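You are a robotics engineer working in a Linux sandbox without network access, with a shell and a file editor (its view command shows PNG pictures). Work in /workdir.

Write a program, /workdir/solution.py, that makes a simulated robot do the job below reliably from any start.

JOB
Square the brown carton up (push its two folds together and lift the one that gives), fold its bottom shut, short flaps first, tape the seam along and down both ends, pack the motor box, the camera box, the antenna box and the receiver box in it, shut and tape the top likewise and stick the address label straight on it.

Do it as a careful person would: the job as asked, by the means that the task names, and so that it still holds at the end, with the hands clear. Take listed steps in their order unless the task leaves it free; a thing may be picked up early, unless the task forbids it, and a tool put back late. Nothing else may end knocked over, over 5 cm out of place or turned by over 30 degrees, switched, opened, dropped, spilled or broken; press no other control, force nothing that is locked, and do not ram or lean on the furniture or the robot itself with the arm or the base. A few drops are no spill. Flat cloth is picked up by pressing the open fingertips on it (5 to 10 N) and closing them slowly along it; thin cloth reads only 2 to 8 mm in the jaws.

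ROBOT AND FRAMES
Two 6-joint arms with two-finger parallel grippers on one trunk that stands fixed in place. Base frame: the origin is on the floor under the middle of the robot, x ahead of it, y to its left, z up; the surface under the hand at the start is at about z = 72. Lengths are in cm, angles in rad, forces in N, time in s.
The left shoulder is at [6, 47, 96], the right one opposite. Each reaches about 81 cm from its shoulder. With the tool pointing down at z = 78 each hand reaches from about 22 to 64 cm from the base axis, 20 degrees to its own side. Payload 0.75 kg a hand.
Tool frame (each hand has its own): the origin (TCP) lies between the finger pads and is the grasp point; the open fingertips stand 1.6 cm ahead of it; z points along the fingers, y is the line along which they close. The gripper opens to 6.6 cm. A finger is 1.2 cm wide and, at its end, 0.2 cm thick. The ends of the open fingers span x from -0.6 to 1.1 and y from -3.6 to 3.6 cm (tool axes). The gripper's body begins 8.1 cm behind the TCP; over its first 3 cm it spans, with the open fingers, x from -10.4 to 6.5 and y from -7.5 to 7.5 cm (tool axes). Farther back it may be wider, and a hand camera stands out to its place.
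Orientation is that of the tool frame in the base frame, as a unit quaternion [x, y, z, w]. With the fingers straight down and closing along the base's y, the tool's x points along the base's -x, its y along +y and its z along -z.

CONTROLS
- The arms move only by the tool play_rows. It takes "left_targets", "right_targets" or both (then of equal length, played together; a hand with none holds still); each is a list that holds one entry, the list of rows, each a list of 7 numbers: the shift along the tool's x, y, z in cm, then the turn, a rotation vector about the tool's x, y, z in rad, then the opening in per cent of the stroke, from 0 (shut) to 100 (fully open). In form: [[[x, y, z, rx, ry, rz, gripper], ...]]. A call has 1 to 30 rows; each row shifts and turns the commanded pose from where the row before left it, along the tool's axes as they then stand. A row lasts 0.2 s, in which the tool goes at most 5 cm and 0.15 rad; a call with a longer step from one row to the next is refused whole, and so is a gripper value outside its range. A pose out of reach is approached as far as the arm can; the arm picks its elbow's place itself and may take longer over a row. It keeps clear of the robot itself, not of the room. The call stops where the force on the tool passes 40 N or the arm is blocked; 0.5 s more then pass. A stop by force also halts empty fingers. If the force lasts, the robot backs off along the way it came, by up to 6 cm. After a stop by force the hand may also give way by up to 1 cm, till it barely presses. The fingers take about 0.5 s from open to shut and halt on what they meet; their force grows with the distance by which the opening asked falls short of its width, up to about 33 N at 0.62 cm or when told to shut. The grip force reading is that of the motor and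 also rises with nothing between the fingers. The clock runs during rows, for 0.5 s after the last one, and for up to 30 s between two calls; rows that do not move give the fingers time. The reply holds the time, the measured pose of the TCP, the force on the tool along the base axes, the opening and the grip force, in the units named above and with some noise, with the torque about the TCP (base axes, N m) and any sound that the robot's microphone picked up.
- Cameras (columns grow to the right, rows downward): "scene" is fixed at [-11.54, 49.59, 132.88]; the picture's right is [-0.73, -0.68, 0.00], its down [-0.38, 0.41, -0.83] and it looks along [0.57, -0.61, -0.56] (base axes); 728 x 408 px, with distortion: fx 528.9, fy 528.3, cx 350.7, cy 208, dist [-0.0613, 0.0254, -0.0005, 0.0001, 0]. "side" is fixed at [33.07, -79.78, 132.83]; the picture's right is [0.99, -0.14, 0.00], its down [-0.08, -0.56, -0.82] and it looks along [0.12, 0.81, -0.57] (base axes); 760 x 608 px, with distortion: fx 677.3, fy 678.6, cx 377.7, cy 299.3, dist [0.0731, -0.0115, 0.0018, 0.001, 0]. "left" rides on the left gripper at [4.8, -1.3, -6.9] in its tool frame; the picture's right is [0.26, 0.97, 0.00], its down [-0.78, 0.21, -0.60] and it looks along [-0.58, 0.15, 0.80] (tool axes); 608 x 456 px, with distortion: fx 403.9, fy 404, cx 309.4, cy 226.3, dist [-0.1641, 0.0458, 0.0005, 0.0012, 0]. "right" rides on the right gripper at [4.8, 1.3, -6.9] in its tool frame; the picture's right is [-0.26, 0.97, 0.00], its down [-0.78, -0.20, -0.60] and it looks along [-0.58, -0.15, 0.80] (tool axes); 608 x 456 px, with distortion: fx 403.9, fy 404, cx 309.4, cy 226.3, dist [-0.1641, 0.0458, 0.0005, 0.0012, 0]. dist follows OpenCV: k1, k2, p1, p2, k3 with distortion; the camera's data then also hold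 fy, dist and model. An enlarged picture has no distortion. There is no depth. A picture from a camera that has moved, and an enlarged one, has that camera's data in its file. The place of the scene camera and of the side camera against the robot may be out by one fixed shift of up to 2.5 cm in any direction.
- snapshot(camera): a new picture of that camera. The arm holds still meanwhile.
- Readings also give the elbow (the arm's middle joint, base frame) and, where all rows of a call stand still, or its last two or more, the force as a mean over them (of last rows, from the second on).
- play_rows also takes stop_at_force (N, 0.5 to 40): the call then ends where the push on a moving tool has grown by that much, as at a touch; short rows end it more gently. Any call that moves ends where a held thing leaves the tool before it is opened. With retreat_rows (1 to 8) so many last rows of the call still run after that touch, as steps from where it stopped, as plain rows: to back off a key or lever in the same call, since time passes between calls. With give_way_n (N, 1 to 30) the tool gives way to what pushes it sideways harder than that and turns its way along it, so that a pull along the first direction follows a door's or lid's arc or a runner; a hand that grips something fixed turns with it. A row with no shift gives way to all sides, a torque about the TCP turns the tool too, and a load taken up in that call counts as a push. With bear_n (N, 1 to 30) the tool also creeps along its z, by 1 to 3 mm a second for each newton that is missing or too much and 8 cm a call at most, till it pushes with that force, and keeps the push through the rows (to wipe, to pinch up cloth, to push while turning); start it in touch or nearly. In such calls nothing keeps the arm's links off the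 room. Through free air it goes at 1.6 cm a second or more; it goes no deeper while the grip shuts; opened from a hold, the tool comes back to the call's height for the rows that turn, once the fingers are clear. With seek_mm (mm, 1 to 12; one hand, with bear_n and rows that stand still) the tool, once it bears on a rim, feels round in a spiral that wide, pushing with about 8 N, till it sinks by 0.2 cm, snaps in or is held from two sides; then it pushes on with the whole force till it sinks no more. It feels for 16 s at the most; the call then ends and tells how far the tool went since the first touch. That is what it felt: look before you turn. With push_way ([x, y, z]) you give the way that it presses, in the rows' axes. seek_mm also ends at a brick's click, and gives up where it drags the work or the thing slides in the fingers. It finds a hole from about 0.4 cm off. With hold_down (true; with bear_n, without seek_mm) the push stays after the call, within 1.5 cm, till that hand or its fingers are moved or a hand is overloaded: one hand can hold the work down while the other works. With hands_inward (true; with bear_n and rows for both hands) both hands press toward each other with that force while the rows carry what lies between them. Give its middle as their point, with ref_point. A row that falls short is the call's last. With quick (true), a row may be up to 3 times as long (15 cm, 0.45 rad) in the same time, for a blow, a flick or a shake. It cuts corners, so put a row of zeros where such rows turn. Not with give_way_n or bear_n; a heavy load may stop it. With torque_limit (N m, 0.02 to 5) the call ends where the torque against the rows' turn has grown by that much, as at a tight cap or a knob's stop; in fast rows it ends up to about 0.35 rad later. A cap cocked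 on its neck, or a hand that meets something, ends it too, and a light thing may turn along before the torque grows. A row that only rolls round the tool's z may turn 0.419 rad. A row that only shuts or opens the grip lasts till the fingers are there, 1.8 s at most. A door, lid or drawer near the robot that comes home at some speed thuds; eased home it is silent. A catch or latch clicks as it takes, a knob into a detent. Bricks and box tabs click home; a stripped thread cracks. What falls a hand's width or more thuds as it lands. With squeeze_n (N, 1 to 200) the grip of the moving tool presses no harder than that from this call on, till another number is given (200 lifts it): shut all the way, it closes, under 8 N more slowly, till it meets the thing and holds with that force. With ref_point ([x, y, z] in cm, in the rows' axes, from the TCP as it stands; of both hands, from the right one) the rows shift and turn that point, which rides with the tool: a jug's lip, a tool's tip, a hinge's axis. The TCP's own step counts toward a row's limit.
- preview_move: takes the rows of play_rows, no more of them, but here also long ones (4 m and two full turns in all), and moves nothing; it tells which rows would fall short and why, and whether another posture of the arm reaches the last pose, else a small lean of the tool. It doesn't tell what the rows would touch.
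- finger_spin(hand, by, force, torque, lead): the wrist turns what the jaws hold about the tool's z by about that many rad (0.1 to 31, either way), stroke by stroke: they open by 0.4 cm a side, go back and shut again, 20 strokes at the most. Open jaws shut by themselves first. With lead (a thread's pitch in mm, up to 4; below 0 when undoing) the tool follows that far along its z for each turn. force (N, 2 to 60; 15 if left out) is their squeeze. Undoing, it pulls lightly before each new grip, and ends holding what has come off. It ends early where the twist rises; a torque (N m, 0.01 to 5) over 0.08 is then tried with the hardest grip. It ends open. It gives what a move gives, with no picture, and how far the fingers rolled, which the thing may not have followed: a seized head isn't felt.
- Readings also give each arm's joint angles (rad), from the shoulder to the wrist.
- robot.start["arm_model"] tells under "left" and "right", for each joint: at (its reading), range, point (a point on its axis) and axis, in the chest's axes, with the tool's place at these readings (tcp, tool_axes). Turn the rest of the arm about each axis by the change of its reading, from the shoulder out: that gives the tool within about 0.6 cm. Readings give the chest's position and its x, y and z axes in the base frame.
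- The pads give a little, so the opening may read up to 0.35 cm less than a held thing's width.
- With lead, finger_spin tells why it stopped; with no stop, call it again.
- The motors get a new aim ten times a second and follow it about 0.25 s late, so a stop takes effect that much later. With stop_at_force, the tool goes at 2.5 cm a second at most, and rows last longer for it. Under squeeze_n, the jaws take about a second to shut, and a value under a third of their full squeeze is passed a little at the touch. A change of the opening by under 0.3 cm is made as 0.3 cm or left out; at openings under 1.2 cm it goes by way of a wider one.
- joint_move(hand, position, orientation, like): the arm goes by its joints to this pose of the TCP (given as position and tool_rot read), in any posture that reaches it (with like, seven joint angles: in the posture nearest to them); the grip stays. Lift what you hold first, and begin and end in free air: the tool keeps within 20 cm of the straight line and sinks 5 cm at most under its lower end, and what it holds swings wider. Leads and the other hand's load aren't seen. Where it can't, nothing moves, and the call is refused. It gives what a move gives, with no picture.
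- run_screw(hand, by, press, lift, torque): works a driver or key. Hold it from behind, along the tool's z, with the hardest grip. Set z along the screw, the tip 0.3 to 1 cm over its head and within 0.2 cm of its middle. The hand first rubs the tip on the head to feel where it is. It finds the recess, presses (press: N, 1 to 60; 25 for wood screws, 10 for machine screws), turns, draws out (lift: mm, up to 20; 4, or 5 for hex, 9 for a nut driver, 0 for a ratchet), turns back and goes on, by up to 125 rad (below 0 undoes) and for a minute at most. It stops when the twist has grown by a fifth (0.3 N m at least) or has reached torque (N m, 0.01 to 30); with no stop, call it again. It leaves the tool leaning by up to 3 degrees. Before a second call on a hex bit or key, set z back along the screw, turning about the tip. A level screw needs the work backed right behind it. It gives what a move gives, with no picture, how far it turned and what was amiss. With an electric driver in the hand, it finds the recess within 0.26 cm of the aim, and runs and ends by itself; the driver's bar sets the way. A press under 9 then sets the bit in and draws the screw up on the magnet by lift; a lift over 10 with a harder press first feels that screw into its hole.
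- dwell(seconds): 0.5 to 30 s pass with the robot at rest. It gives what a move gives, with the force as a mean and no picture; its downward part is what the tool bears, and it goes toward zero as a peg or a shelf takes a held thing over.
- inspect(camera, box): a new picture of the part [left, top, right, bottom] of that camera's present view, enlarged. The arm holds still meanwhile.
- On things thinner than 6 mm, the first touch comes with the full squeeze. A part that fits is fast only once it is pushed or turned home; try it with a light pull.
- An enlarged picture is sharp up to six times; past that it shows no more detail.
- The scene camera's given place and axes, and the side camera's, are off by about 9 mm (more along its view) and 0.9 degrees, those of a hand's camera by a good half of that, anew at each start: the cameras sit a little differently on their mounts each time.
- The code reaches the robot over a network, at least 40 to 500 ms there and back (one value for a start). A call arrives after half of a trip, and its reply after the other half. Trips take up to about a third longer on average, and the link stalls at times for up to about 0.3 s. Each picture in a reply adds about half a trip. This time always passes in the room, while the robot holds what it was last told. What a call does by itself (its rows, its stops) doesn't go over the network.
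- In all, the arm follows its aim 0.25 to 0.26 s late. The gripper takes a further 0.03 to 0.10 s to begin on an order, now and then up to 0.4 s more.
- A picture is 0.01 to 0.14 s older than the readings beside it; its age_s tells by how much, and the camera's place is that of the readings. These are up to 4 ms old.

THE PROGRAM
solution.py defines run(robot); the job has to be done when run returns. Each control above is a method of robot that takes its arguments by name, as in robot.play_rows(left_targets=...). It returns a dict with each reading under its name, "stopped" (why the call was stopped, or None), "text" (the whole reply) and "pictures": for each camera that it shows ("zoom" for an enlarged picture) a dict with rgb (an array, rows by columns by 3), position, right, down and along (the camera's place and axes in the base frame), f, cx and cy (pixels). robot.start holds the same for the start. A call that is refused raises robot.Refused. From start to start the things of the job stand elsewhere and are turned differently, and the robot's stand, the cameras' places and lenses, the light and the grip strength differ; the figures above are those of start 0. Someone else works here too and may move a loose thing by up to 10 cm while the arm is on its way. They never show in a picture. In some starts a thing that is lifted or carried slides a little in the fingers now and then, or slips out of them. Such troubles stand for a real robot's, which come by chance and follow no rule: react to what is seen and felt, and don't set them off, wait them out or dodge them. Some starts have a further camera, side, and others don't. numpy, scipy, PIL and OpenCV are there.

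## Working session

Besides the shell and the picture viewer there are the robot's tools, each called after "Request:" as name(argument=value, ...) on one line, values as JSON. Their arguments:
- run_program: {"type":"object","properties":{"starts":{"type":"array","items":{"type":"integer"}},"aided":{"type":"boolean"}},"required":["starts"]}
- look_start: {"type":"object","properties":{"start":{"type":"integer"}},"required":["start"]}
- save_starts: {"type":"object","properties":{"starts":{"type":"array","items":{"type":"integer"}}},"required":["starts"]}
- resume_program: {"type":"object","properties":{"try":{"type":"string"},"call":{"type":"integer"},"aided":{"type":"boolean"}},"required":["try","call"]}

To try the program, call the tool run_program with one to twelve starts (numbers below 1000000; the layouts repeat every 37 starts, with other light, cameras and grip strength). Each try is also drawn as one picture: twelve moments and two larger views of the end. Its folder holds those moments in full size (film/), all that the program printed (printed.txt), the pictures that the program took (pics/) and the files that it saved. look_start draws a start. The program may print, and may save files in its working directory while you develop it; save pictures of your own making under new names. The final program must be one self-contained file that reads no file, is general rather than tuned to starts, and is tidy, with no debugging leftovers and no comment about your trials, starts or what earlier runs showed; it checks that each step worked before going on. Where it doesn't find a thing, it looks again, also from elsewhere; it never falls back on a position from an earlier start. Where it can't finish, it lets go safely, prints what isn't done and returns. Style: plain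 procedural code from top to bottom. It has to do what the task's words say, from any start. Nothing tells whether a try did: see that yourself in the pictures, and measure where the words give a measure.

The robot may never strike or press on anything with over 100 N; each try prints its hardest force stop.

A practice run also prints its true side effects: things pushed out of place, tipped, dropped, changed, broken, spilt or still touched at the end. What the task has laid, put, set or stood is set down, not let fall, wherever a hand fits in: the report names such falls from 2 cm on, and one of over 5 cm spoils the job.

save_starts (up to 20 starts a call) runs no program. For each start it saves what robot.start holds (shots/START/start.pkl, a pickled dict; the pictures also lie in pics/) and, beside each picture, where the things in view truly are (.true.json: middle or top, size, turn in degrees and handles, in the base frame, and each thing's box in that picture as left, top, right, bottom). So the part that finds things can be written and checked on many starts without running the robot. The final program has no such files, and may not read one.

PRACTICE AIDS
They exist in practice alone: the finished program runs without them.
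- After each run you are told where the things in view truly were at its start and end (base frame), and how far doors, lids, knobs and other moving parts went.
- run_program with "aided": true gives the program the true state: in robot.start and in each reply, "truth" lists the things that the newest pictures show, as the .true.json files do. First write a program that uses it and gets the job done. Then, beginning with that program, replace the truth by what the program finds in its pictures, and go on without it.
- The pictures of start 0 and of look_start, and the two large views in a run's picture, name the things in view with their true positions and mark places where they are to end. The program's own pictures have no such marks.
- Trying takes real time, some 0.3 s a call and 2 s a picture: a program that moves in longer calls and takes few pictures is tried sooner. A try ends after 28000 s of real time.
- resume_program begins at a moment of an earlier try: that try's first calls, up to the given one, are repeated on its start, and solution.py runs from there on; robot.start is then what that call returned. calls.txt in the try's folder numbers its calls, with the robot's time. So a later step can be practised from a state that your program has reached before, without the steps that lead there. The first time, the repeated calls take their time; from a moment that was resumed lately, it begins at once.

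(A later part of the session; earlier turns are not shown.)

View /workdir/runs/100_start0/film.png

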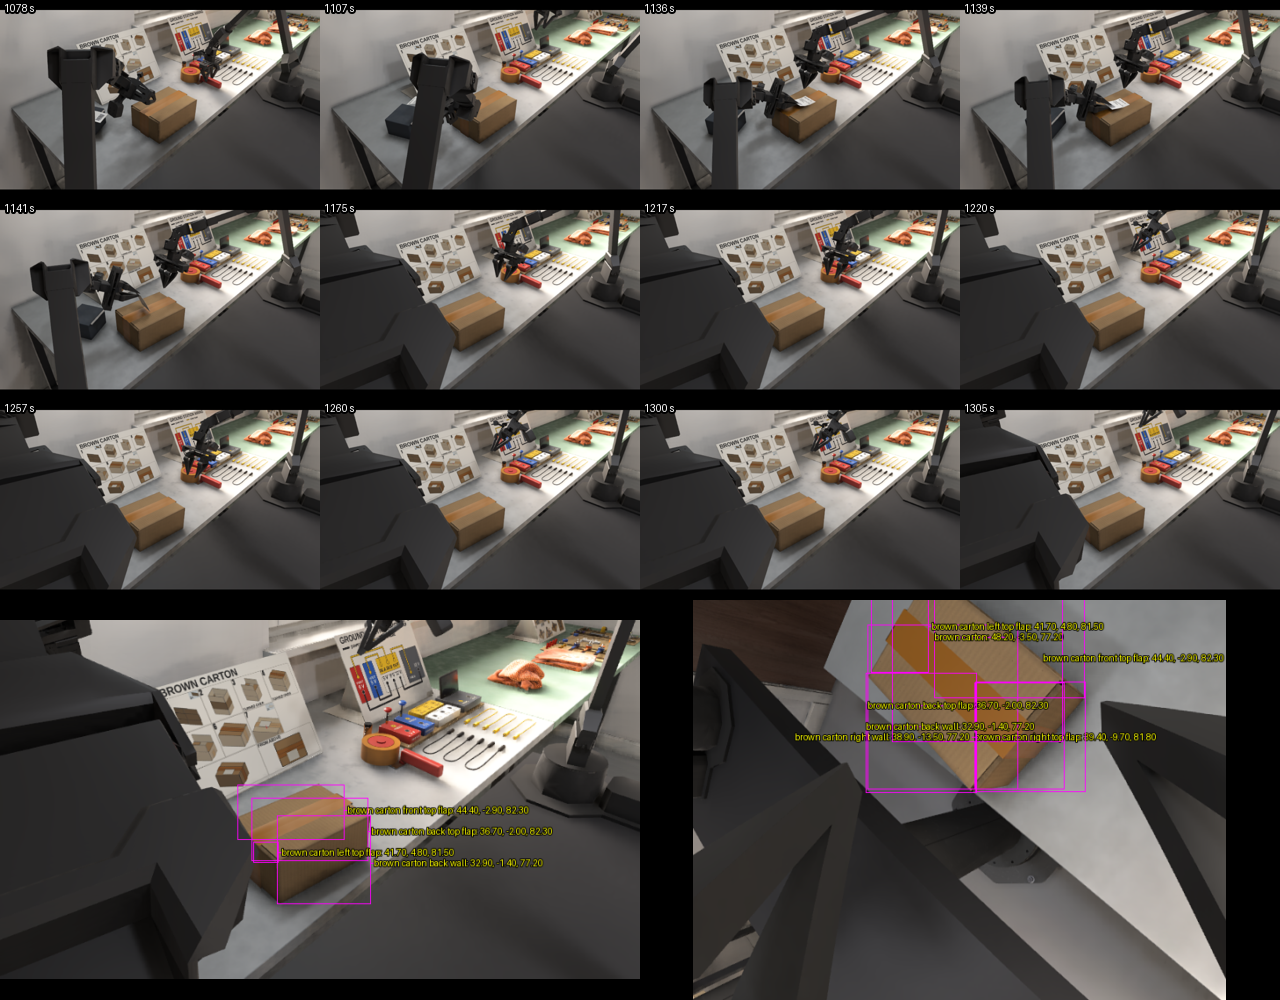

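```bash
cd /workdir && wc -l src/*.py && cat src/9b_label.py && cat src/9c_job.py
```

```text
  507 src/1_core.py
  257 src/2_sight.py
  166 src/3_things.py
   74 src/4_find.py
  136 src/5_boxes.py
  203 src/6_square.py
  114 src/7_turn.py
  111 src/8_flaps.py
  146 src/9_tape.py
   76 src/9a_pack.py
  134 src/9b_label.py
   93 src/9c_job.py
 2017 total


# ---------------------------------------------------------------- the label

def label_pose(middle, yaw, pitch, skew, roll, back=0.0):
    """The left hand's pinch on the near end of a label, which slopes away from it by `pitch`."""
    tool = turn(Z, yaw) @ turn(Y, pitch) @ turn(Z, skew) @ frame(X, roll * Z)
    return middle - 3 * heading(yaw) - back * unit(tool[:, 2] * (1, 1, 0)), tool


def press_pose(point, u):
    return point, frame(-u * sin(14) - Z * cos(14), np.cross(Z, u))


def best_pinch(top, u):
    """The roomiest way to take the label and lay it on: (merit, pitch at the feeder, pitch on the carton, skew, roll)."""
    options = []
    for skew, roll in itertools.product((0, -20, 20, -40, 40, -60, 60), (1, -1)):
        def taking(pitch):
            poses = [label_pose(JOB["label"][0] + rise * Z, JOB["label"][1], pitch, skew, roll, back) for back, rise in ((0, 0), (3, 0), (4, 6))]
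            return min(clearance("left", poses, 2.6, ("label", "feeder")), clearance("left", poses[1:], 2.6, ("label",)), 2) - 0.03 * pitch

        def laying(pitch):
            poses = [label_pose(top + rise * Z, bearing(u), pitch, skew, roll, back) for back, rise in ((0, 2), (4, 2), (0, 8))]
            return min(clearance("left", poses, 0, ()), 1.2) - 0.02 * pitch

        pitches = max((13, 22, 32), key=taking), max((25, 35, 45), key=laying)
        options.append((taking(pitches[0]) + laying(pitches[1]) - 0.015 * abs(skew), *pitches, skew, roll))
    print('   pinch', max(options))
    return max(options)


def push_carton_aside():
    """Push the shut carton a little to the right, away from the feeder."""
    middle, u = carton_frame(JOB["carton"])[0], heading(JOB["carton"]["yaw"])
    tip, tool = clamp_pose("left", middle + 3 * Z, u, 0, 10, 2.5)
    reach({"left": at(tip + 5 * Z, tool, OPEN)})
    move({"left": at(tip)}, {"left": at(tip + 7 * u, push=3 * u)}, {"left": at(tip + 4 * u, push=NONE)}, speed=1.2)
    shift("left", 5 * Z - u)
    set_carton(x=middle[0] + 4.5 * u[0], y=middle[1] + 4.5 * u[1])


def take_label():
    """Pinch the end of the label that stands out of the feeder and peel it off."""
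    def hold(back, rise=0.0):
        return label_pose(JOB["label"][0] + rise * Z, JOB["label"][1], take, skew, roll, back)

    for pushes in range(3):
        (middle, u), place = locate_carton(), JOB["label"][0]
        locate("label", lambda views, radius: find_label(views, place, radius), ["left"], place, 30)
        merit, take, lay, skew, roll = best_pinch(middle + TOP * Z - u, u)
        if merit > 1.6 or pushes == 2:
            break
        push_carton_aside()
    reach({"left": at(*hold(4, 6), 2.6)})
    go("left", *hold(3))
    settle("left")
    go("left", *hold(0), speed=0.7)
    settle("left")
    grip("left", 0, 4)
    shift("left", 6 * Z - 4 * heading(JOB["label"][1]), speed=0.7)
    WORLD.pop("label", None)
    ARM["left"]["load"] = skin((-1.5, -3, -4), (7.5, 3, 0), 2) @ turn(Z, JOB["label"][1]).T @ aim("left")[1]
    JOB["pinch"] = lay, skew, roll
    shift("left", 4 * Z); lab('taken')


def locate_laid_label(slope):
    """Where the label lies on the carton and by what angle it is askew; its left end is raised by a slope."""
    def find(views, radius):
        def sheet(x, y, yaw):
            return [("white", [corners(block((x, y, top[2] + 4.5 * sin(slope)), turn(Z, yaw) @ turn(Y, slope), (9, 6, 0.05)))])]

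        top, yaw = carton_frame(JOB["carton"])[0] + TOP * Z, JOB["carton"]["yaw"]
        patches = [("white", 0, 0, 9, 6, 1), ("brown", 0, 0, 9, 6, -1), ("brown", 0, 0, 14, 11, 2)]
        JOB["laid"], quality = fit(views, sheet, spot(views, top[2], patches, top, 8, yaw + np.arange(-80, 91, 10)), (0.6, 0.6, 4), 0.3)
        print('   laid', JOB['laid'], quality)
        return quality > 0.2

    top = carton_frame(JOB["carton"])[0] + TOP * Z
    locate("label", find, ["right"], top, 30)
    return vec(*JOB["laid"][:2], top[2]), JOB["laid"][2] - JOB["carton"]["yaw"]


def press_label(points, u, opening):
    """Press the label down at some points with the right hand's fingertips."""
    reach({"right": at(*press_pose(points[0] + 5 * Z, u), opening)})
    go("right", points[0] + 1.5 * Z)
    settle("right")
    for point in points:
        move({"right": at(point + 1.5 * Z)}, *[{"right": at(point, push=-12 * Z)}] * 3, {"right": at(point + 1.5 * Z, push=NONE)}, speed=0.8)
    shift("right", 5 * Z)


def lay_label():
    """Lay the label on the top along the seam, straighten it, and let go of it once its free end is pressed down."""
    def hold(rise, back=0.0):
        return label_pose(middle + (TOP + rise) * Z - u, yaw, *JOB["pinch"], back)

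    if ARM["left"]["load"] is None:
        take_label()
    middle, u = carton_frame(JOB["carton"])[0], heading(JOB["carton"]["yaw"])
    yaw = bearing(u)
    reach({"left": at(*hold(8))})
    ARM["left"]["load"] = np.zeros((1, 3))
    for _ in range(3):
        go("left", *hold(5.4))
        settle("left")
        go("left", *hold(1.4), speed=0.7); lab('down')
        try:
            laid, askew = locate_laid_label(12); print('   askew', askew)
        except Trouble:
            ARM["left"]["load"] = None
            raise
        if abs(askew) < 3:
            break
        shift("left", 4 * Z)
        yaw -= askew
    press_label([laid + 3.2 * u, laid + 1.0 * u], u, 0); lab('pressed')
    ARM["left"]["load"] = None
    grip("left", 0.8)
    go("left", *hold(1.8, 3.5), speed=0.7); lab('out')
    shift("left", 7 * Z - 5 * u); lab('up')


def smooth_label():
    """Press the whole label down, and see that it lies straight."""
    u = heading(JOB["carton"]["yaw"])
    laid, _ = locate_laid_label(3)
    press_label([laid + along * u for along in (3, 0, -3)], u, 0)
    press_label([laid + along * u for along in (-3.5, 0, 3.5)], u, 4); lab('end')
    askew = locate_laid_label(0)[1]; print('   askew', askew)
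    if abs(askew) > 10:
        raise Trouble("the label is askew")


# ---------------------------------------------------------------- the job

def back_off(hand):
    """Take a hand a little way out of where it is, by the first straight move that is in reach."""
    tip, tool = aim(hand)
    for way in (unit(Z - tool[:, 2]), Z, -tool[:, 2], unit(shoulder(hand) + 20 * Z - tip)):
        if straight(hand, ARM[hand]["q"], [(tip, tool, 0, NONE), (tip + 10 * way, tool, 0, NONE)], [6]):
            return go(hand, tip + 10 * way, speed=1.5)


def note_loss(hand):
    """Where a thing has left a hand, expect it below that hand."""
    name, tip = ARM[hand]["holds"][0], pose(hand)[0]
    if name in BOXES:
        JOB[name] = vec(*tip[:2], DECK if tip[0] < DECK_FRONT else TABLE), 0
    ARM[hand].update(load=None, holds=None, point=NONE)


def let_go():
    """Take the pressure off, back both hands away and put down what they hold."""
    for hand in HANDS:
        if ARM[hand]["holds"] and width(hand) < 1.5:
            note_loss(hand)
    loose = {hand: at(opening=min(width(hand) + 2, OPEN) if ARM[hand]["load"] is None else None, push=NONE) for hand in HANDS}
    move(loose, loose, loose)
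    for hand in HANDS:
        back_off(hand)
    for hand in HANDS:
        if ARM[hand]["holds"] == ("gun",):
            lay_gun_down()
        elif ARM[hand]["holds"]:
            put_on_deck(hand)


def attempt(step, *args):
    """Do a step; where it goes wrong, get the hands clear and begin it again."""
    for tries_left in (3, 2, 1, 0):
        try:
            return step(*args)
        except (Trouble, LINK["robot"].Refused) as trouble:
            print(f"{step.__name__.replace('_', ' ')}: {trouble}")
            if step is not let_go:
                attempt(let_go)
            if not tries_left:
                raise Trouble(trouble) from None


def make_room():
    attempt(look_round)
    JOB["gun home"] = JOB["gun"]
    while names := [name for name in BOXES if JOB[name][0][2] == TABLE]:
        attempt(park_box, max(names, key=lambda name: best_grasp(name, JOB[name])[0]))


def put_carton_up():
    attempt(open_up)
    attempt(square_up)
    choose_bench()
    attempt(stand_up)


def tape_seam():
    attempt(tape_half)
    swap_ends()
    attempt(tape_half)


def pack_boxes():
    attempt(turn_over)
    for name in PACKING:
        attempt(pack_box, name)


def stick_label():
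    attempt(lay_label)
    attempt(smooth_label)


def run(robot):
    connect(robot)
    shut = partial(attempt, fold_flaps)
    steps = [("finding the things", make_room), ("squaring the carton up", put_carton_up), ("folding its bottom shut", shut),
             ("taping the bottom", tape_seam), ("packing the boxes", pack_boxes), ("shutting the top", shut),
             ("taping the top", tape_seam), ("sticking the label on", stick_label)]
    try:
        while steps:
            steps[0][1]()
            del steps[0]
        attempt(travel, {hand: (REST, OPEN) for hand in HANDS})
    except Trouble as trouble:
        print(f"Stopped, because {trouble}. Not done: {', '.join(name for name, _ in steps) or 'going to rest'}.")
```

```bash
cd /workdir && cat src/1_core.py
```

```text
"""Put up a flat carton, tape its bottom, pack four boxes, tape its top and label it.

Lengths are in cm and forces in N. A hand's pose is (place of the fingertips, tool axes as columns).
On the carton, u runs along the seam toward the right hand and v across it, away from the robot.
"""
import itertools
import re
from functools import partial

import cv2
import numpy as np
from scipy.optimize import least_squares, minimize
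from scipy.spatial import cKDTree
from scipy.spatial.transform import Rotation

HANDS = ("left", "right")
OTHER = {"left": "right", "right": "left"}
SIDE = {"left": -1.0, "right": 1.0}
X, Y, Z = np.eye(3)
NONE = np.zeros(3)

TABLE = 72.0
DECK, DECK_FRONT = 83.3, 20.0
OPEN, TIP = 6.6, 1.6
UPPER_ARM, FOREARM, HAND_LENGTH, KINK = 30.58, 30.0, 21.58, 0.1962
LOWEST = np.array([-1.5, -1.815, 0.035, -3.054, -1.833, -3.054])
HIGHEST = np.array([1.8, 1.222, 3.107, 3.054, 2.199, 3.054])
STIFFNESS = np.array([66, 250, 290, 25, 100, 5]) * 100.0
FRICTION = np.array([0.0015, 0.0115, 0.0095, 0.004, 0.005, 0.003])
FLANGE = np.array([[0.0, 0, 1], [0, 1, 0], [-1, 0, 0]])
REST = np.array([0.25, -0.35, 1.9, 0.0, 1.3, 0.25])

LINK = {}    # the robot and its last reply
ARM = {}     # for each hand: its aim, its calibration and what it holds
WORLD = {}   # for each thing: the blocks (middle, axes, half sizes) that the arms keep clear of
JOB = {}     # where the things were last seen and how far the work has got


class Trouble(Exception):
    """A step did not go as planned."""


# ---------------------------------------------------------------- geometry

def vec(*values):
    return np.array(values, float)


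def unit(v):
    return v / np.linalg.norm(v)


def norm(v):
    return float(np.linalg.norm(v))


def sin(degrees):
    return np.sin(np.radians(degrees))


def cos(degrees):
    return np.cos(np.radians(degrees))


def heading(degrees):
    return vec(cos(degrees), sin(degrees), 0)


def bearing(v):
    return float(np.degrees(np.arctan2(v[1], v[0])))


def wrap(degrees, period=360):
    return (degrees + period / 2) % period - period / 2


def turn(axis, degrees):
    return cv2.Rodrigues(unit(axis) * np.radians(degrees))[0]


def turn_of(axes):
    return Rotation.from_matrix(axes).as_rotvec()


def frame(along, closing):
    """Tool axes with the fingers pointing `along` and closing about the way of `closing`."""
    z = unit(along)
    y = unit(closing - z * (closing @ z))
    return np.column_stack([np.cross(y, z), y, z])


def block(middle, axes, size):
    return np.asarray(middle, float), axes, np.asarray(size, float) / 2


def corners(part):
    middle, axes, half = part
    return middle + (np.array(list(itertools.product((-1, 1), repeat=3))) * half) @ axes.T


def skin(low, high, step=1.3):
    """Points on the faces of an upright block."""
    lines = [np.linspace(a, b, int((b - a) / step) + 2) for a, b in zip(low, high)]
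    points = np.stack(np.meshgrid(*lines), -1).reshape(-1, 3)
    return points[(np.isclose(points, low) | np.isclose(points, high)).any(1)]


def distance(points, part):
    middle, axes, half = part
    beyond = np.abs((points - middle) @ axes) - half
    return np.linalg.norm(np.maximum(beyond, 0), axis=-1) + np.minimum(beyond.max(-1), 0)


# ---------------------------------------------------------------- the arms

def shoulder(hand):
    return vec(6, -47 * SIDE[hand], 96)


def about(axis, angle):
    return cv2.Rodrigues(axis * angle)[0]


def chain(hand, q):
    """The fingertips, the tool's axes, and a point and the axis of each joint."""
    s, base = SIDE[hand], shoulder(hand)
    waist = about(Z, s * q[0])
    elbow = base + waist @ about(Y, q[1] + KINK) @ Z * UPPER_ARM
    forearm = waist @ about(Y, q[1] + q[2] - np.pi / 2)
    wrist = elbow + FOREARM * forearm[:, 0]
    rolled = forearm @ about(X, s * q[3])
    flange = rolled @ about(Y, q[4]) @ about(X, s * q[5])
    points = np.array([base, base, elbow, wrist, wrist, wrist])
    axes = np.array([s * Z, waist[:, 1], waist[:, 1], s * forearm[:, 0], rolled[:, 1], s * flange[:, 0]])
    return wrist + HAND_LENGTH * flange[:, 0], flange @ FLANGE, points, axes


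def forward(hand, q):
    return chain(hand, q)[:2]


def levers(hand, q, point=NONE):
    """How a point of the tool moves and how the tool turns with each joint."""
    tip, tool, points, axes = chain(hand, q)
    return np.cross(axes, tip + tool @ point - points).T, axes.T


def inverse(hand, tip, tool, near=None):
    """Joint angles for a pose, or None where it lies out of reach or past a joint's limit."""
    s = SIDE[hand]
    wrist = tip - HAND_LENGTH * tool[:, 2] - shoulder(hand)
    reach, radius = norm(wrist), np.hypot(wrist[0], wrist[1])
    if not 10 < reach < UPPER_ARM + FOREARM - 0.4:
        return None
    waist = np.arctan2(wrist[1], wrist[0])
    lift = np.arctan2(radius, wrist[2]) - np.arccos((UPPER_ARM**2 + reach**2 - FOREARM**2) / (2 * UPPER_ARM * reach))
    dip = np.arctan2(UPPER_ARM * np.cos(lift) - wrist[2], radius - UPPER_ARM * np.sin(lift))
    m = (about(Z, waist) @ about(Y, dip)).T @ tool @ FLANGE.T
    q = vec(s * waist, lift - KINK, dip - lift + KINK + np.pi / 2, s * np.arctan2(m[1, 0], -m[2, 0]),
            np.arccos(np.clip(m[0, 0], -1, 1)), s * np.arctan2(m[0, 1], m[0, 2]))
    jumps = near is not None and np.abs(q - near).max() > 1.2
    return None if jumps or (q < LOWEST + 0.05).any() or (q > HIGHEST - 0.05).any() else q


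def ease(hand, q):
    """How far a posture stays from the limits of reach, of the joints and of a straight wrist."""
    stretch = UPPER_ARM + FOREARM - norm(chain(hand, q)[2][3] - shoulder(hand))
    return min((q - LOWEST).min(), (HIGHEST - q).min(), q[4] - 0.1, stretch / 10)


def effort(q0, q1):
    return norm((q1 - q0) * (1, 1, 1, 0.4, 0.4, 0.25))


def read_pose(hand):
    reply = LINK["reply"]
    tool = Rotation.from_quat(reply[hand + "_tool_rot"]).as_matrix()
    return np.array(reply[hand + "_position"]) + TIP * tool[:, 2], tool


def read_joints(hand):
    return np.array(LINK["reply"][hand + "_joint angles"])[[0, 1, 3, 4, 5, 6]]


def joints(hand):
    return read_joints(hand) + ARM[hand]["offset"]


def pose(hand):
    return forward(hand, joints(hand))


def aim(hand):
    return forward(hand, ARM[hand]["q"])


def width(hand):
    return LINK["reply"][hand + "_width"]


def lag(hand):
    return ARM[hand]["q"] - joints(hand)


def busy(hand):
    return ARM[hand]["load"] is not None or ARM[hand]["push"].any()


def connect(robot):
    LINK.update(robot=robot, reply=robot.start, heard=[])
    WORLD["table"] = [block((0, 0, TABLE - 20), np.eye(3), (400, 400, 40))]
    WORLD["deck"] = [block((DECK_FRONT - 25, 0, DECK - 10), np.eye(3), (50, 130, 20))]
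    for hand in HANDS:
        ARM[hand] = dict(offset=np.zeros(6), mount=np.zeros(6), bias=np.zeros(6), friction=FRICTION.copy(), trails=[],
                         opening=min(width(hand), OPEN), load=None, holds=None, point=NONE)
        anchor(hand)


def anchor(hand):
    """After a stop the robot takes the measured pose for its aim; follow suit."""
    ARM[hand].update(sent=read_pose(hand), q=joints(hand), way=np.zeros(6), trim=np.zeros(6), push=NONE)


# ---------------------------------------------------------------- keeping clear

def hand_shape(hand, opening):
    """The convex parts of a hand as points in the tool's axes, from the fingertips."""
    fingers = [np.array([(x * min(0.55 + 0.33 * d, 2.9), s * (opening / 2 + y), -d)
                         for d in np.arange(0, 9.4, 0.77) for x in (-1, 0, 1) for y in (0.05 * d, min(0.2 + 0.4 * d, 2.55))])
               for s in (-1, 1)]
    lens = 1.3 * SIDE[hand]
    return fingers + [skin((-2, -7.5, -11.9), (2, 7.5, -9.3), 1.6), skin((3.5, lens - 1.2, -10.6), (6.5, lens + 1.2, -8.9)),
                      skin((-12, -2.3, -15.6), (-6.5, 2.3, -10.9), 1.9), skin((-4.3, -3, -23), (2, 3, -11), 2.5)]


SHAPES = {}
LIMB = skin((-2.5, -2.8, -3), (2.5, 2.8, 30), 3)


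def body(hand, q, opening):
    """The convex parts of an arm, with what it holds, as points in the base frame."""
    key = hand, round(opening * 4) / 4
    if key not in SHAPES:
        SHAPES[key] = hand_shape(*key)
    tip, tool, points, axes = chain(hand, q)
    load = ARM[hand]["load"]
    parts = [tip + part @ tool.T for part in SHAPES[key]] + [points[2] + LIMB @ frame(points[3] - points[2], axes[1]).T]
    return parts if load is None else parts + [tip + load @ tool.T]


def gap(points, but=()):
    """The least distance from points to the table, the robot's deck and the things, but for those named."""
    parts = [part for name, parts in WORLD.items() if name not in but for part in parts]
    return min(distance(points, part).min() for part in parts)


def room(hand, q, opening, but=()):
    return gap(np.vstack(body(hand, q, opening)), but)


def above(tip, tool, rise):
    """A pose on the way out from a pose: half upward, half backward."""
    return tip + rise * unit(Z - tool[:, 2]), tool


def clearance(hand, poses, opening, but):
    """The least room that a hand has in some poses; far below zero where it cannot take one of them."""
    qs = [inverse(hand, tip, tool) for tip, tool in poses]
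    if any(q is None or ease(hand, q) < 0.06 for q in qs) or np.abs(np.diff(qs, axis=0)).max(initial=0) > 1:
        return -99.0
    if min(part[:, 2].min() for part in body(hand, qs[0], opening)[2:]) < TABLE + 0.7:
        return -99.0
    return min(room(hand, q, opening, (*but, "table")) for q in qs)


def apart(qs, openings):
    left, right = (np.vstack(body(hand, qs[hand], openings[hand])) for hand in HANDS)
    return min(cKDTree(left).query(right, distance_upper_bound=9)[0].min(), 9)


def between(hand, q0, q1, step=4.4, swing=0.13):
    """Postures on the way from q0 to q1, with no more than one row between any two."""
    count = 1
    while True:
        qs = [q0 + (q1 - q0) * k / count for k in range(count + 1)]
        poses = [forward(hand, q) for q in qs]
        worst = max(max(norm(a[0] - b[0]) / step, norm(a[1] - b[1]) / 1.414 / swing) for a, b in zip(poses, poses[1:]))
        if worst <= 1:
            return qs[1:]
        count = int(count * worst) + 1


def detours(hand, q):
    """Postures that lie above a posture, or back from it."""
    tip, tool = forward(hand, q)
    home = unit((shoulder(hand) - tip) * (1, 1, 0))
    shifts = [7 * Z, 5 * Z - 6 * tool[:, 2], 14 * Z, 12 * Z + 10 * home, 22 * Z + 8 * home]
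    found = [inverse(hand, tip + shift, tool, q) for shift in shifts]
    return [q] + [other for other in found if other is not None]


def route(hand, goal, opening, around=None):
    """A free way from the present aim to a posture; `around` is where the other arm stands, if it counts."""
    start, other = ARM[hand]["q"], OTHER[hand]
    wide = max(opening, ARM[hand]["opening"])

    def clearance(q):
        gap = 9 if around is None else apart({hand: q, other: around[0]}, {hand: wide, other: around[1]})
        return min(room(hand, q, wide), gap - 1)

    ends = [(forward(hand, q)[0], clearance(q) - 0.4) for q in (start, goal)]
    legs = {}

    def free(q):
        tip = forward(hand, q)[0]
        return clearance(q) >= min([2.2] + [gap + 0.2 * norm(tip - place) for place, gap in ends])

    def leg(a, b):
        key = a.tobytes(), b.tobytes()
        if key not in legs:
            qs = between(hand, a, b) if norm(a - b) > 1e-6 else []
            legs[key] = qs if all(free(q) for q in qs[1::2] + qs[::2]) else None
        return legs[key]

    ways = []
    for a, b in itertools.product(detours(hand, start), detours(hand, goal)):
        high = (a + b) / 2 - vec(0, 0.45, 0.1, 0, 0, 0)
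        ways += [[start, a, b, goal], [start, a, high, b, goal], [start, a, REST, b, goal]]
    for way in sorted(ways, key=lambda way: sum(map(effort, way, way[1:]))):
        if all(leg(a, b) is not None for a, b in zip(way, way[1:])):
            return [q for a, b in zip(way, way[1:]) for q in leg(a, b)] or [goal]
    return None


# ---------------------------------------------------------------- moving

def row(hand, q, opening, push):
    """The next row of play_rows, led ahead by the joints' friction and by the force that is wanted."""
    arm = ARM[hand]
    arm["way"] = np.clip(arm["way"] + (q - arm["q"]) / 0.002, -1, 1)
    lead = arm["bias"] + arm["trim"] + arm["friction"] * arm["way"] + levers(hand, q, arm["point"])[0].T @ push / STIFFNESS
    tip, tool = forward(hand, q - arm["offset"] + lead)
    was_tip, was_tool = arm["sent"]
    shift = was_tool.T @ (tip - TIP * tool[:, 2] - was_tip + TIP * was_tool[:, 2])
    swing = turn_of(was_tool.T @ tool)
    share = min(1, 4.95 / max(norm(shift), 1e-6), 0.149 / max(norm(swing), 1e-6))
    tool = was_tool @ cv2.Rodrigues(share * swing)[0]
    tip = was_tip - TIP * was_tool[:, 2] + was_tool @ shift * share + TIP * tool[:, 2]
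    arm.update(q=q, opening=opening, push=push, sent=(tip, tool))
    return [float(x) for x in (*share * shift, *share * swing, np.clip(opening / OPEN, 0, 1) * 100)]


def play(tracks):
    """Play lists of (joint angles, opening, force) for one or both hands."""
    count = max(len(track) for track in tracks.values())
    tracks = {hand: tracks.get(hand) or [(ARM[hand]["q"], ARM[hand]["opening"], ARM[hand]["push"])] for hand in HANDS}
    done = repeats = 0
    while done < count:
        steps = range(done, min(done + 30, count))
        rows = {hand + "_targets": [[row(hand, *track[min(k, len(track) - 1)]) for k in steps]] for hand, track in tracks.items()}
        reply = LINK["reply"] = LINK["robot"].play_rows(**rows)
        LINK["heard"] += [line for line in reply["text"].split("\n") if line.startswith("heard")]
        short = [hand for hand in HANDS if any(key.startswith(hand + " hand out of reach") for key in reply)]
        for hand in HANDS if reply["stopped"] else short:
            anchor(hand)
        if short:
            raise Trouble(f"the {short[0]} hand fell short of its way")
        if not reply["stopped"]:
            done += len(steps)
            continue
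        carrying = any(ARM[hand]["load"] is not None and hand in reply["stopped"] for hand in HANDS)
        at = re.search(r"row (\d+)", reply["stopped"])
        repeats += 1
        if "held thing" not in reply["stopped"] or carrying or not at or repeats > 5:
            raise Trouble(reply["stopped"])
        done += int(at[1]) - 1


def straight(hand, q, targets, counts):
    """Rows along straight lines through targets (tip, tool, opening, force), or None where one is out of reach."""
    track = []
    for (tip0, tool0, _, push0), (tip1, tool1, opening, push1), count in zip(targets, targets[1:], counts):
        swing = turn_of(tool0.T @ tool1)
        for k in np.arange(1, count + 1) / count:
            q = inverse(hand, tip0 + (tip1 - tip0) * k, tool0 @ cv2.Rodrigues(swing * k)[0], q)
            if q is None:
                return None
            track.append((q, opening, push0 + (push1 - push0) * k))
    return track


def at(tip=None, tool=None, opening=None, push=None):
    """A target; what is left out stays as it is."""
    return tip, tool, opening, push


def move(*stages, speed=3.0, swing=0.11):
    """Go straight through stages, each a target for one or both hands, at so many cm and rad a row."""
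    hands = [hand for hand in HANDS if any(hand in stage for stage in stages)]
    targets = {hand: [(*aim(hand), ARM[hand]["opening"], ARM[hand]["push"])] for hand in hands}
    counts = []
    for stage in stages:
        most = 0
        for hand in hands:
            old = targets[hand][-1]
            new = tuple(was if wanted is None else wanted for was, wanted in zip(old, stage.get(hand, at())))
            targets[hand].append(new)
            most = max(most, norm(new[0] - old[0]) / speed, norm(turn_of(old[1].T @ new[1])) / swing, norm(new[3] - old[3]) / 3)
        counts.append(int(most) + 1)
    tracks = {hand: straight(hand, ARM[hand]["q"], targets[hand], counts) for hand in hands}
    if any(track is None for track in tracks.values()):
        raise Trouble("a straight move leaves the arm's reach")
    play(tracks)


def go(hand, *target, speed=3.0, swing=0.11, **named):
    move({hand: at(*target, **named)}, speed=speed, swing=swing)


def shift(hand, by, **named):
    go(hand, aim(hand)[0] + by, **named)


def grip(hand, opening, rows=3):
    move(*[{hand: at(opening=opening)}] * rows)


def release(hand, opening):
    ARM[hand].update(load=None, holds=None, point=NONE)
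    grip(hand, opening)


def learn(hand):
    """Update the model of how far each joint trails its command, from a move in free air."""
    arm = ARM[hand]
    trail = lag(hand) + arm["bias"] + arm["friction"] * arm["way"]
    arm["trails"] = arm["trails"][-39:] + [(arm["way"].copy(), trail)]
    ways, trails = (np.array(column) for column in zip(*arm["trails"]))
    for j in range(6):
        good = (np.abs(ways[:, j]) > 0.99) & (np.abs(trails[:, j]) < 0.06)
        terms = np.vstack([np.column_stack([np.ones(good.sum()), ways[good, j]]), 0.8 * np.eye(2)])
        bias, friction = np.linalg.lstsq(terms, np.r_[trails[good, j], 0, 0.8 * FRICTION[j]], rcond=None)[0]
        arm["bias"][j], arm["friction"][j] = bias, max(friction, 0.4 * FRICTION[j])


def travel(goals):
    """Bring hands through free air to postures; goals maps a hand to (joint angles, opening)."""
    if any(q is None for q, _ in goals.values()):
        raise Trouble("a pose is out of reach")
    now = {hand: (ARM[hand]["q"], ARM[hand]["opening"]) for hand in HANDS}
    plans = []
    if len(goals) == 2:
        ways = {hand: route(hand, *goals[hand]) for hand in HANDS}
        if all(ways.values()):
            need = min([3.5] + [apart(*({hand: end[hand][i] for hand in HANDS} for i in (0, 1))) - 0.5 for end in (now, goals)])
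            openings = {hand: goals[hand][1] for hand in HANDS}
            steps = range(max(len(way) for way in ways.values()))
            if all(apart({hand: way[min(k, len(way) - 1)] for hand, way in ways.items()}, openings) >= need for k in steps):
                plans = [ways]
    for order in itertools.permutations(goals):
        if not plans:
            places = dict(now)
            for hand in order:
                plans.append({hand: route(hand, *goals[hand], places[OTHER[hand]])})
                places[hand] = goals[hand]
            plans = plans if all(way for plan in plans for way in plan.values()) else []
    if not plans:
        raise Trouble("no free way for the arms")
    for ways in plans:
        tracks = {}
        for hand, way in ways.items():
            ARM[hand]["trim"] = np.zeros(6)
            before = way[-2] if len(way) > 1 else ARM[hand]["q"]
            tracks[hand] = [(q, goals[hand][1], NONE) for q in way[:-1] + [0.3 * before + 0.7 * way[-1], way[-1]]]
        play(tracks)
        for hand in ways:
            if norm(pose(hand)[0] - aim(hand)[0]) > 4:
                anchor(hand)
                raise Trouble(f"the {hand} hand did not get where it was sent")
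            if ARM[hand]["load"] is None:
                learn(hand)


def reach(targets):
    """Travel to targets (tip, tool, opening)."""
    travel({hand: (inverse(hand, tip, tool), ARM[hand]["opening"] if opening is None else opening)
            for hand, (tip, tool, opening, _) in targets.items()})


def settle(*hands, within=0.2):
    """In free air, trim the commands till the hands stand where they are meant to."""
    for _ in range(3):
        tracks = {}
        for hand in hands:
            arm, error = ARM[hand], lag(hand)
            reaches = levers(hand, arm["q"], arm["point"])[0]
            if norm(reaches @ error) > within or np.abs(error).max() > 0.025:
                matters = (np.linalg.norm(reaches, axis=0) * np.abs(error) > within / 3) | (np.abs(error) > 0.012)
                arm["trim"] = np.clip(arm["trim"] + 0.85 * error * matters, -0.07, 0.07)
                back = matters & (error * arm["way"] < 0)
                arm["way"] = np.where(back, 0.6 * np.sign(error), arm["way"])
                tracks[hand] = [(arm["q"], arm["opening"], arm["push"])]
        if not tracks:
            return
        play(tracks)
```

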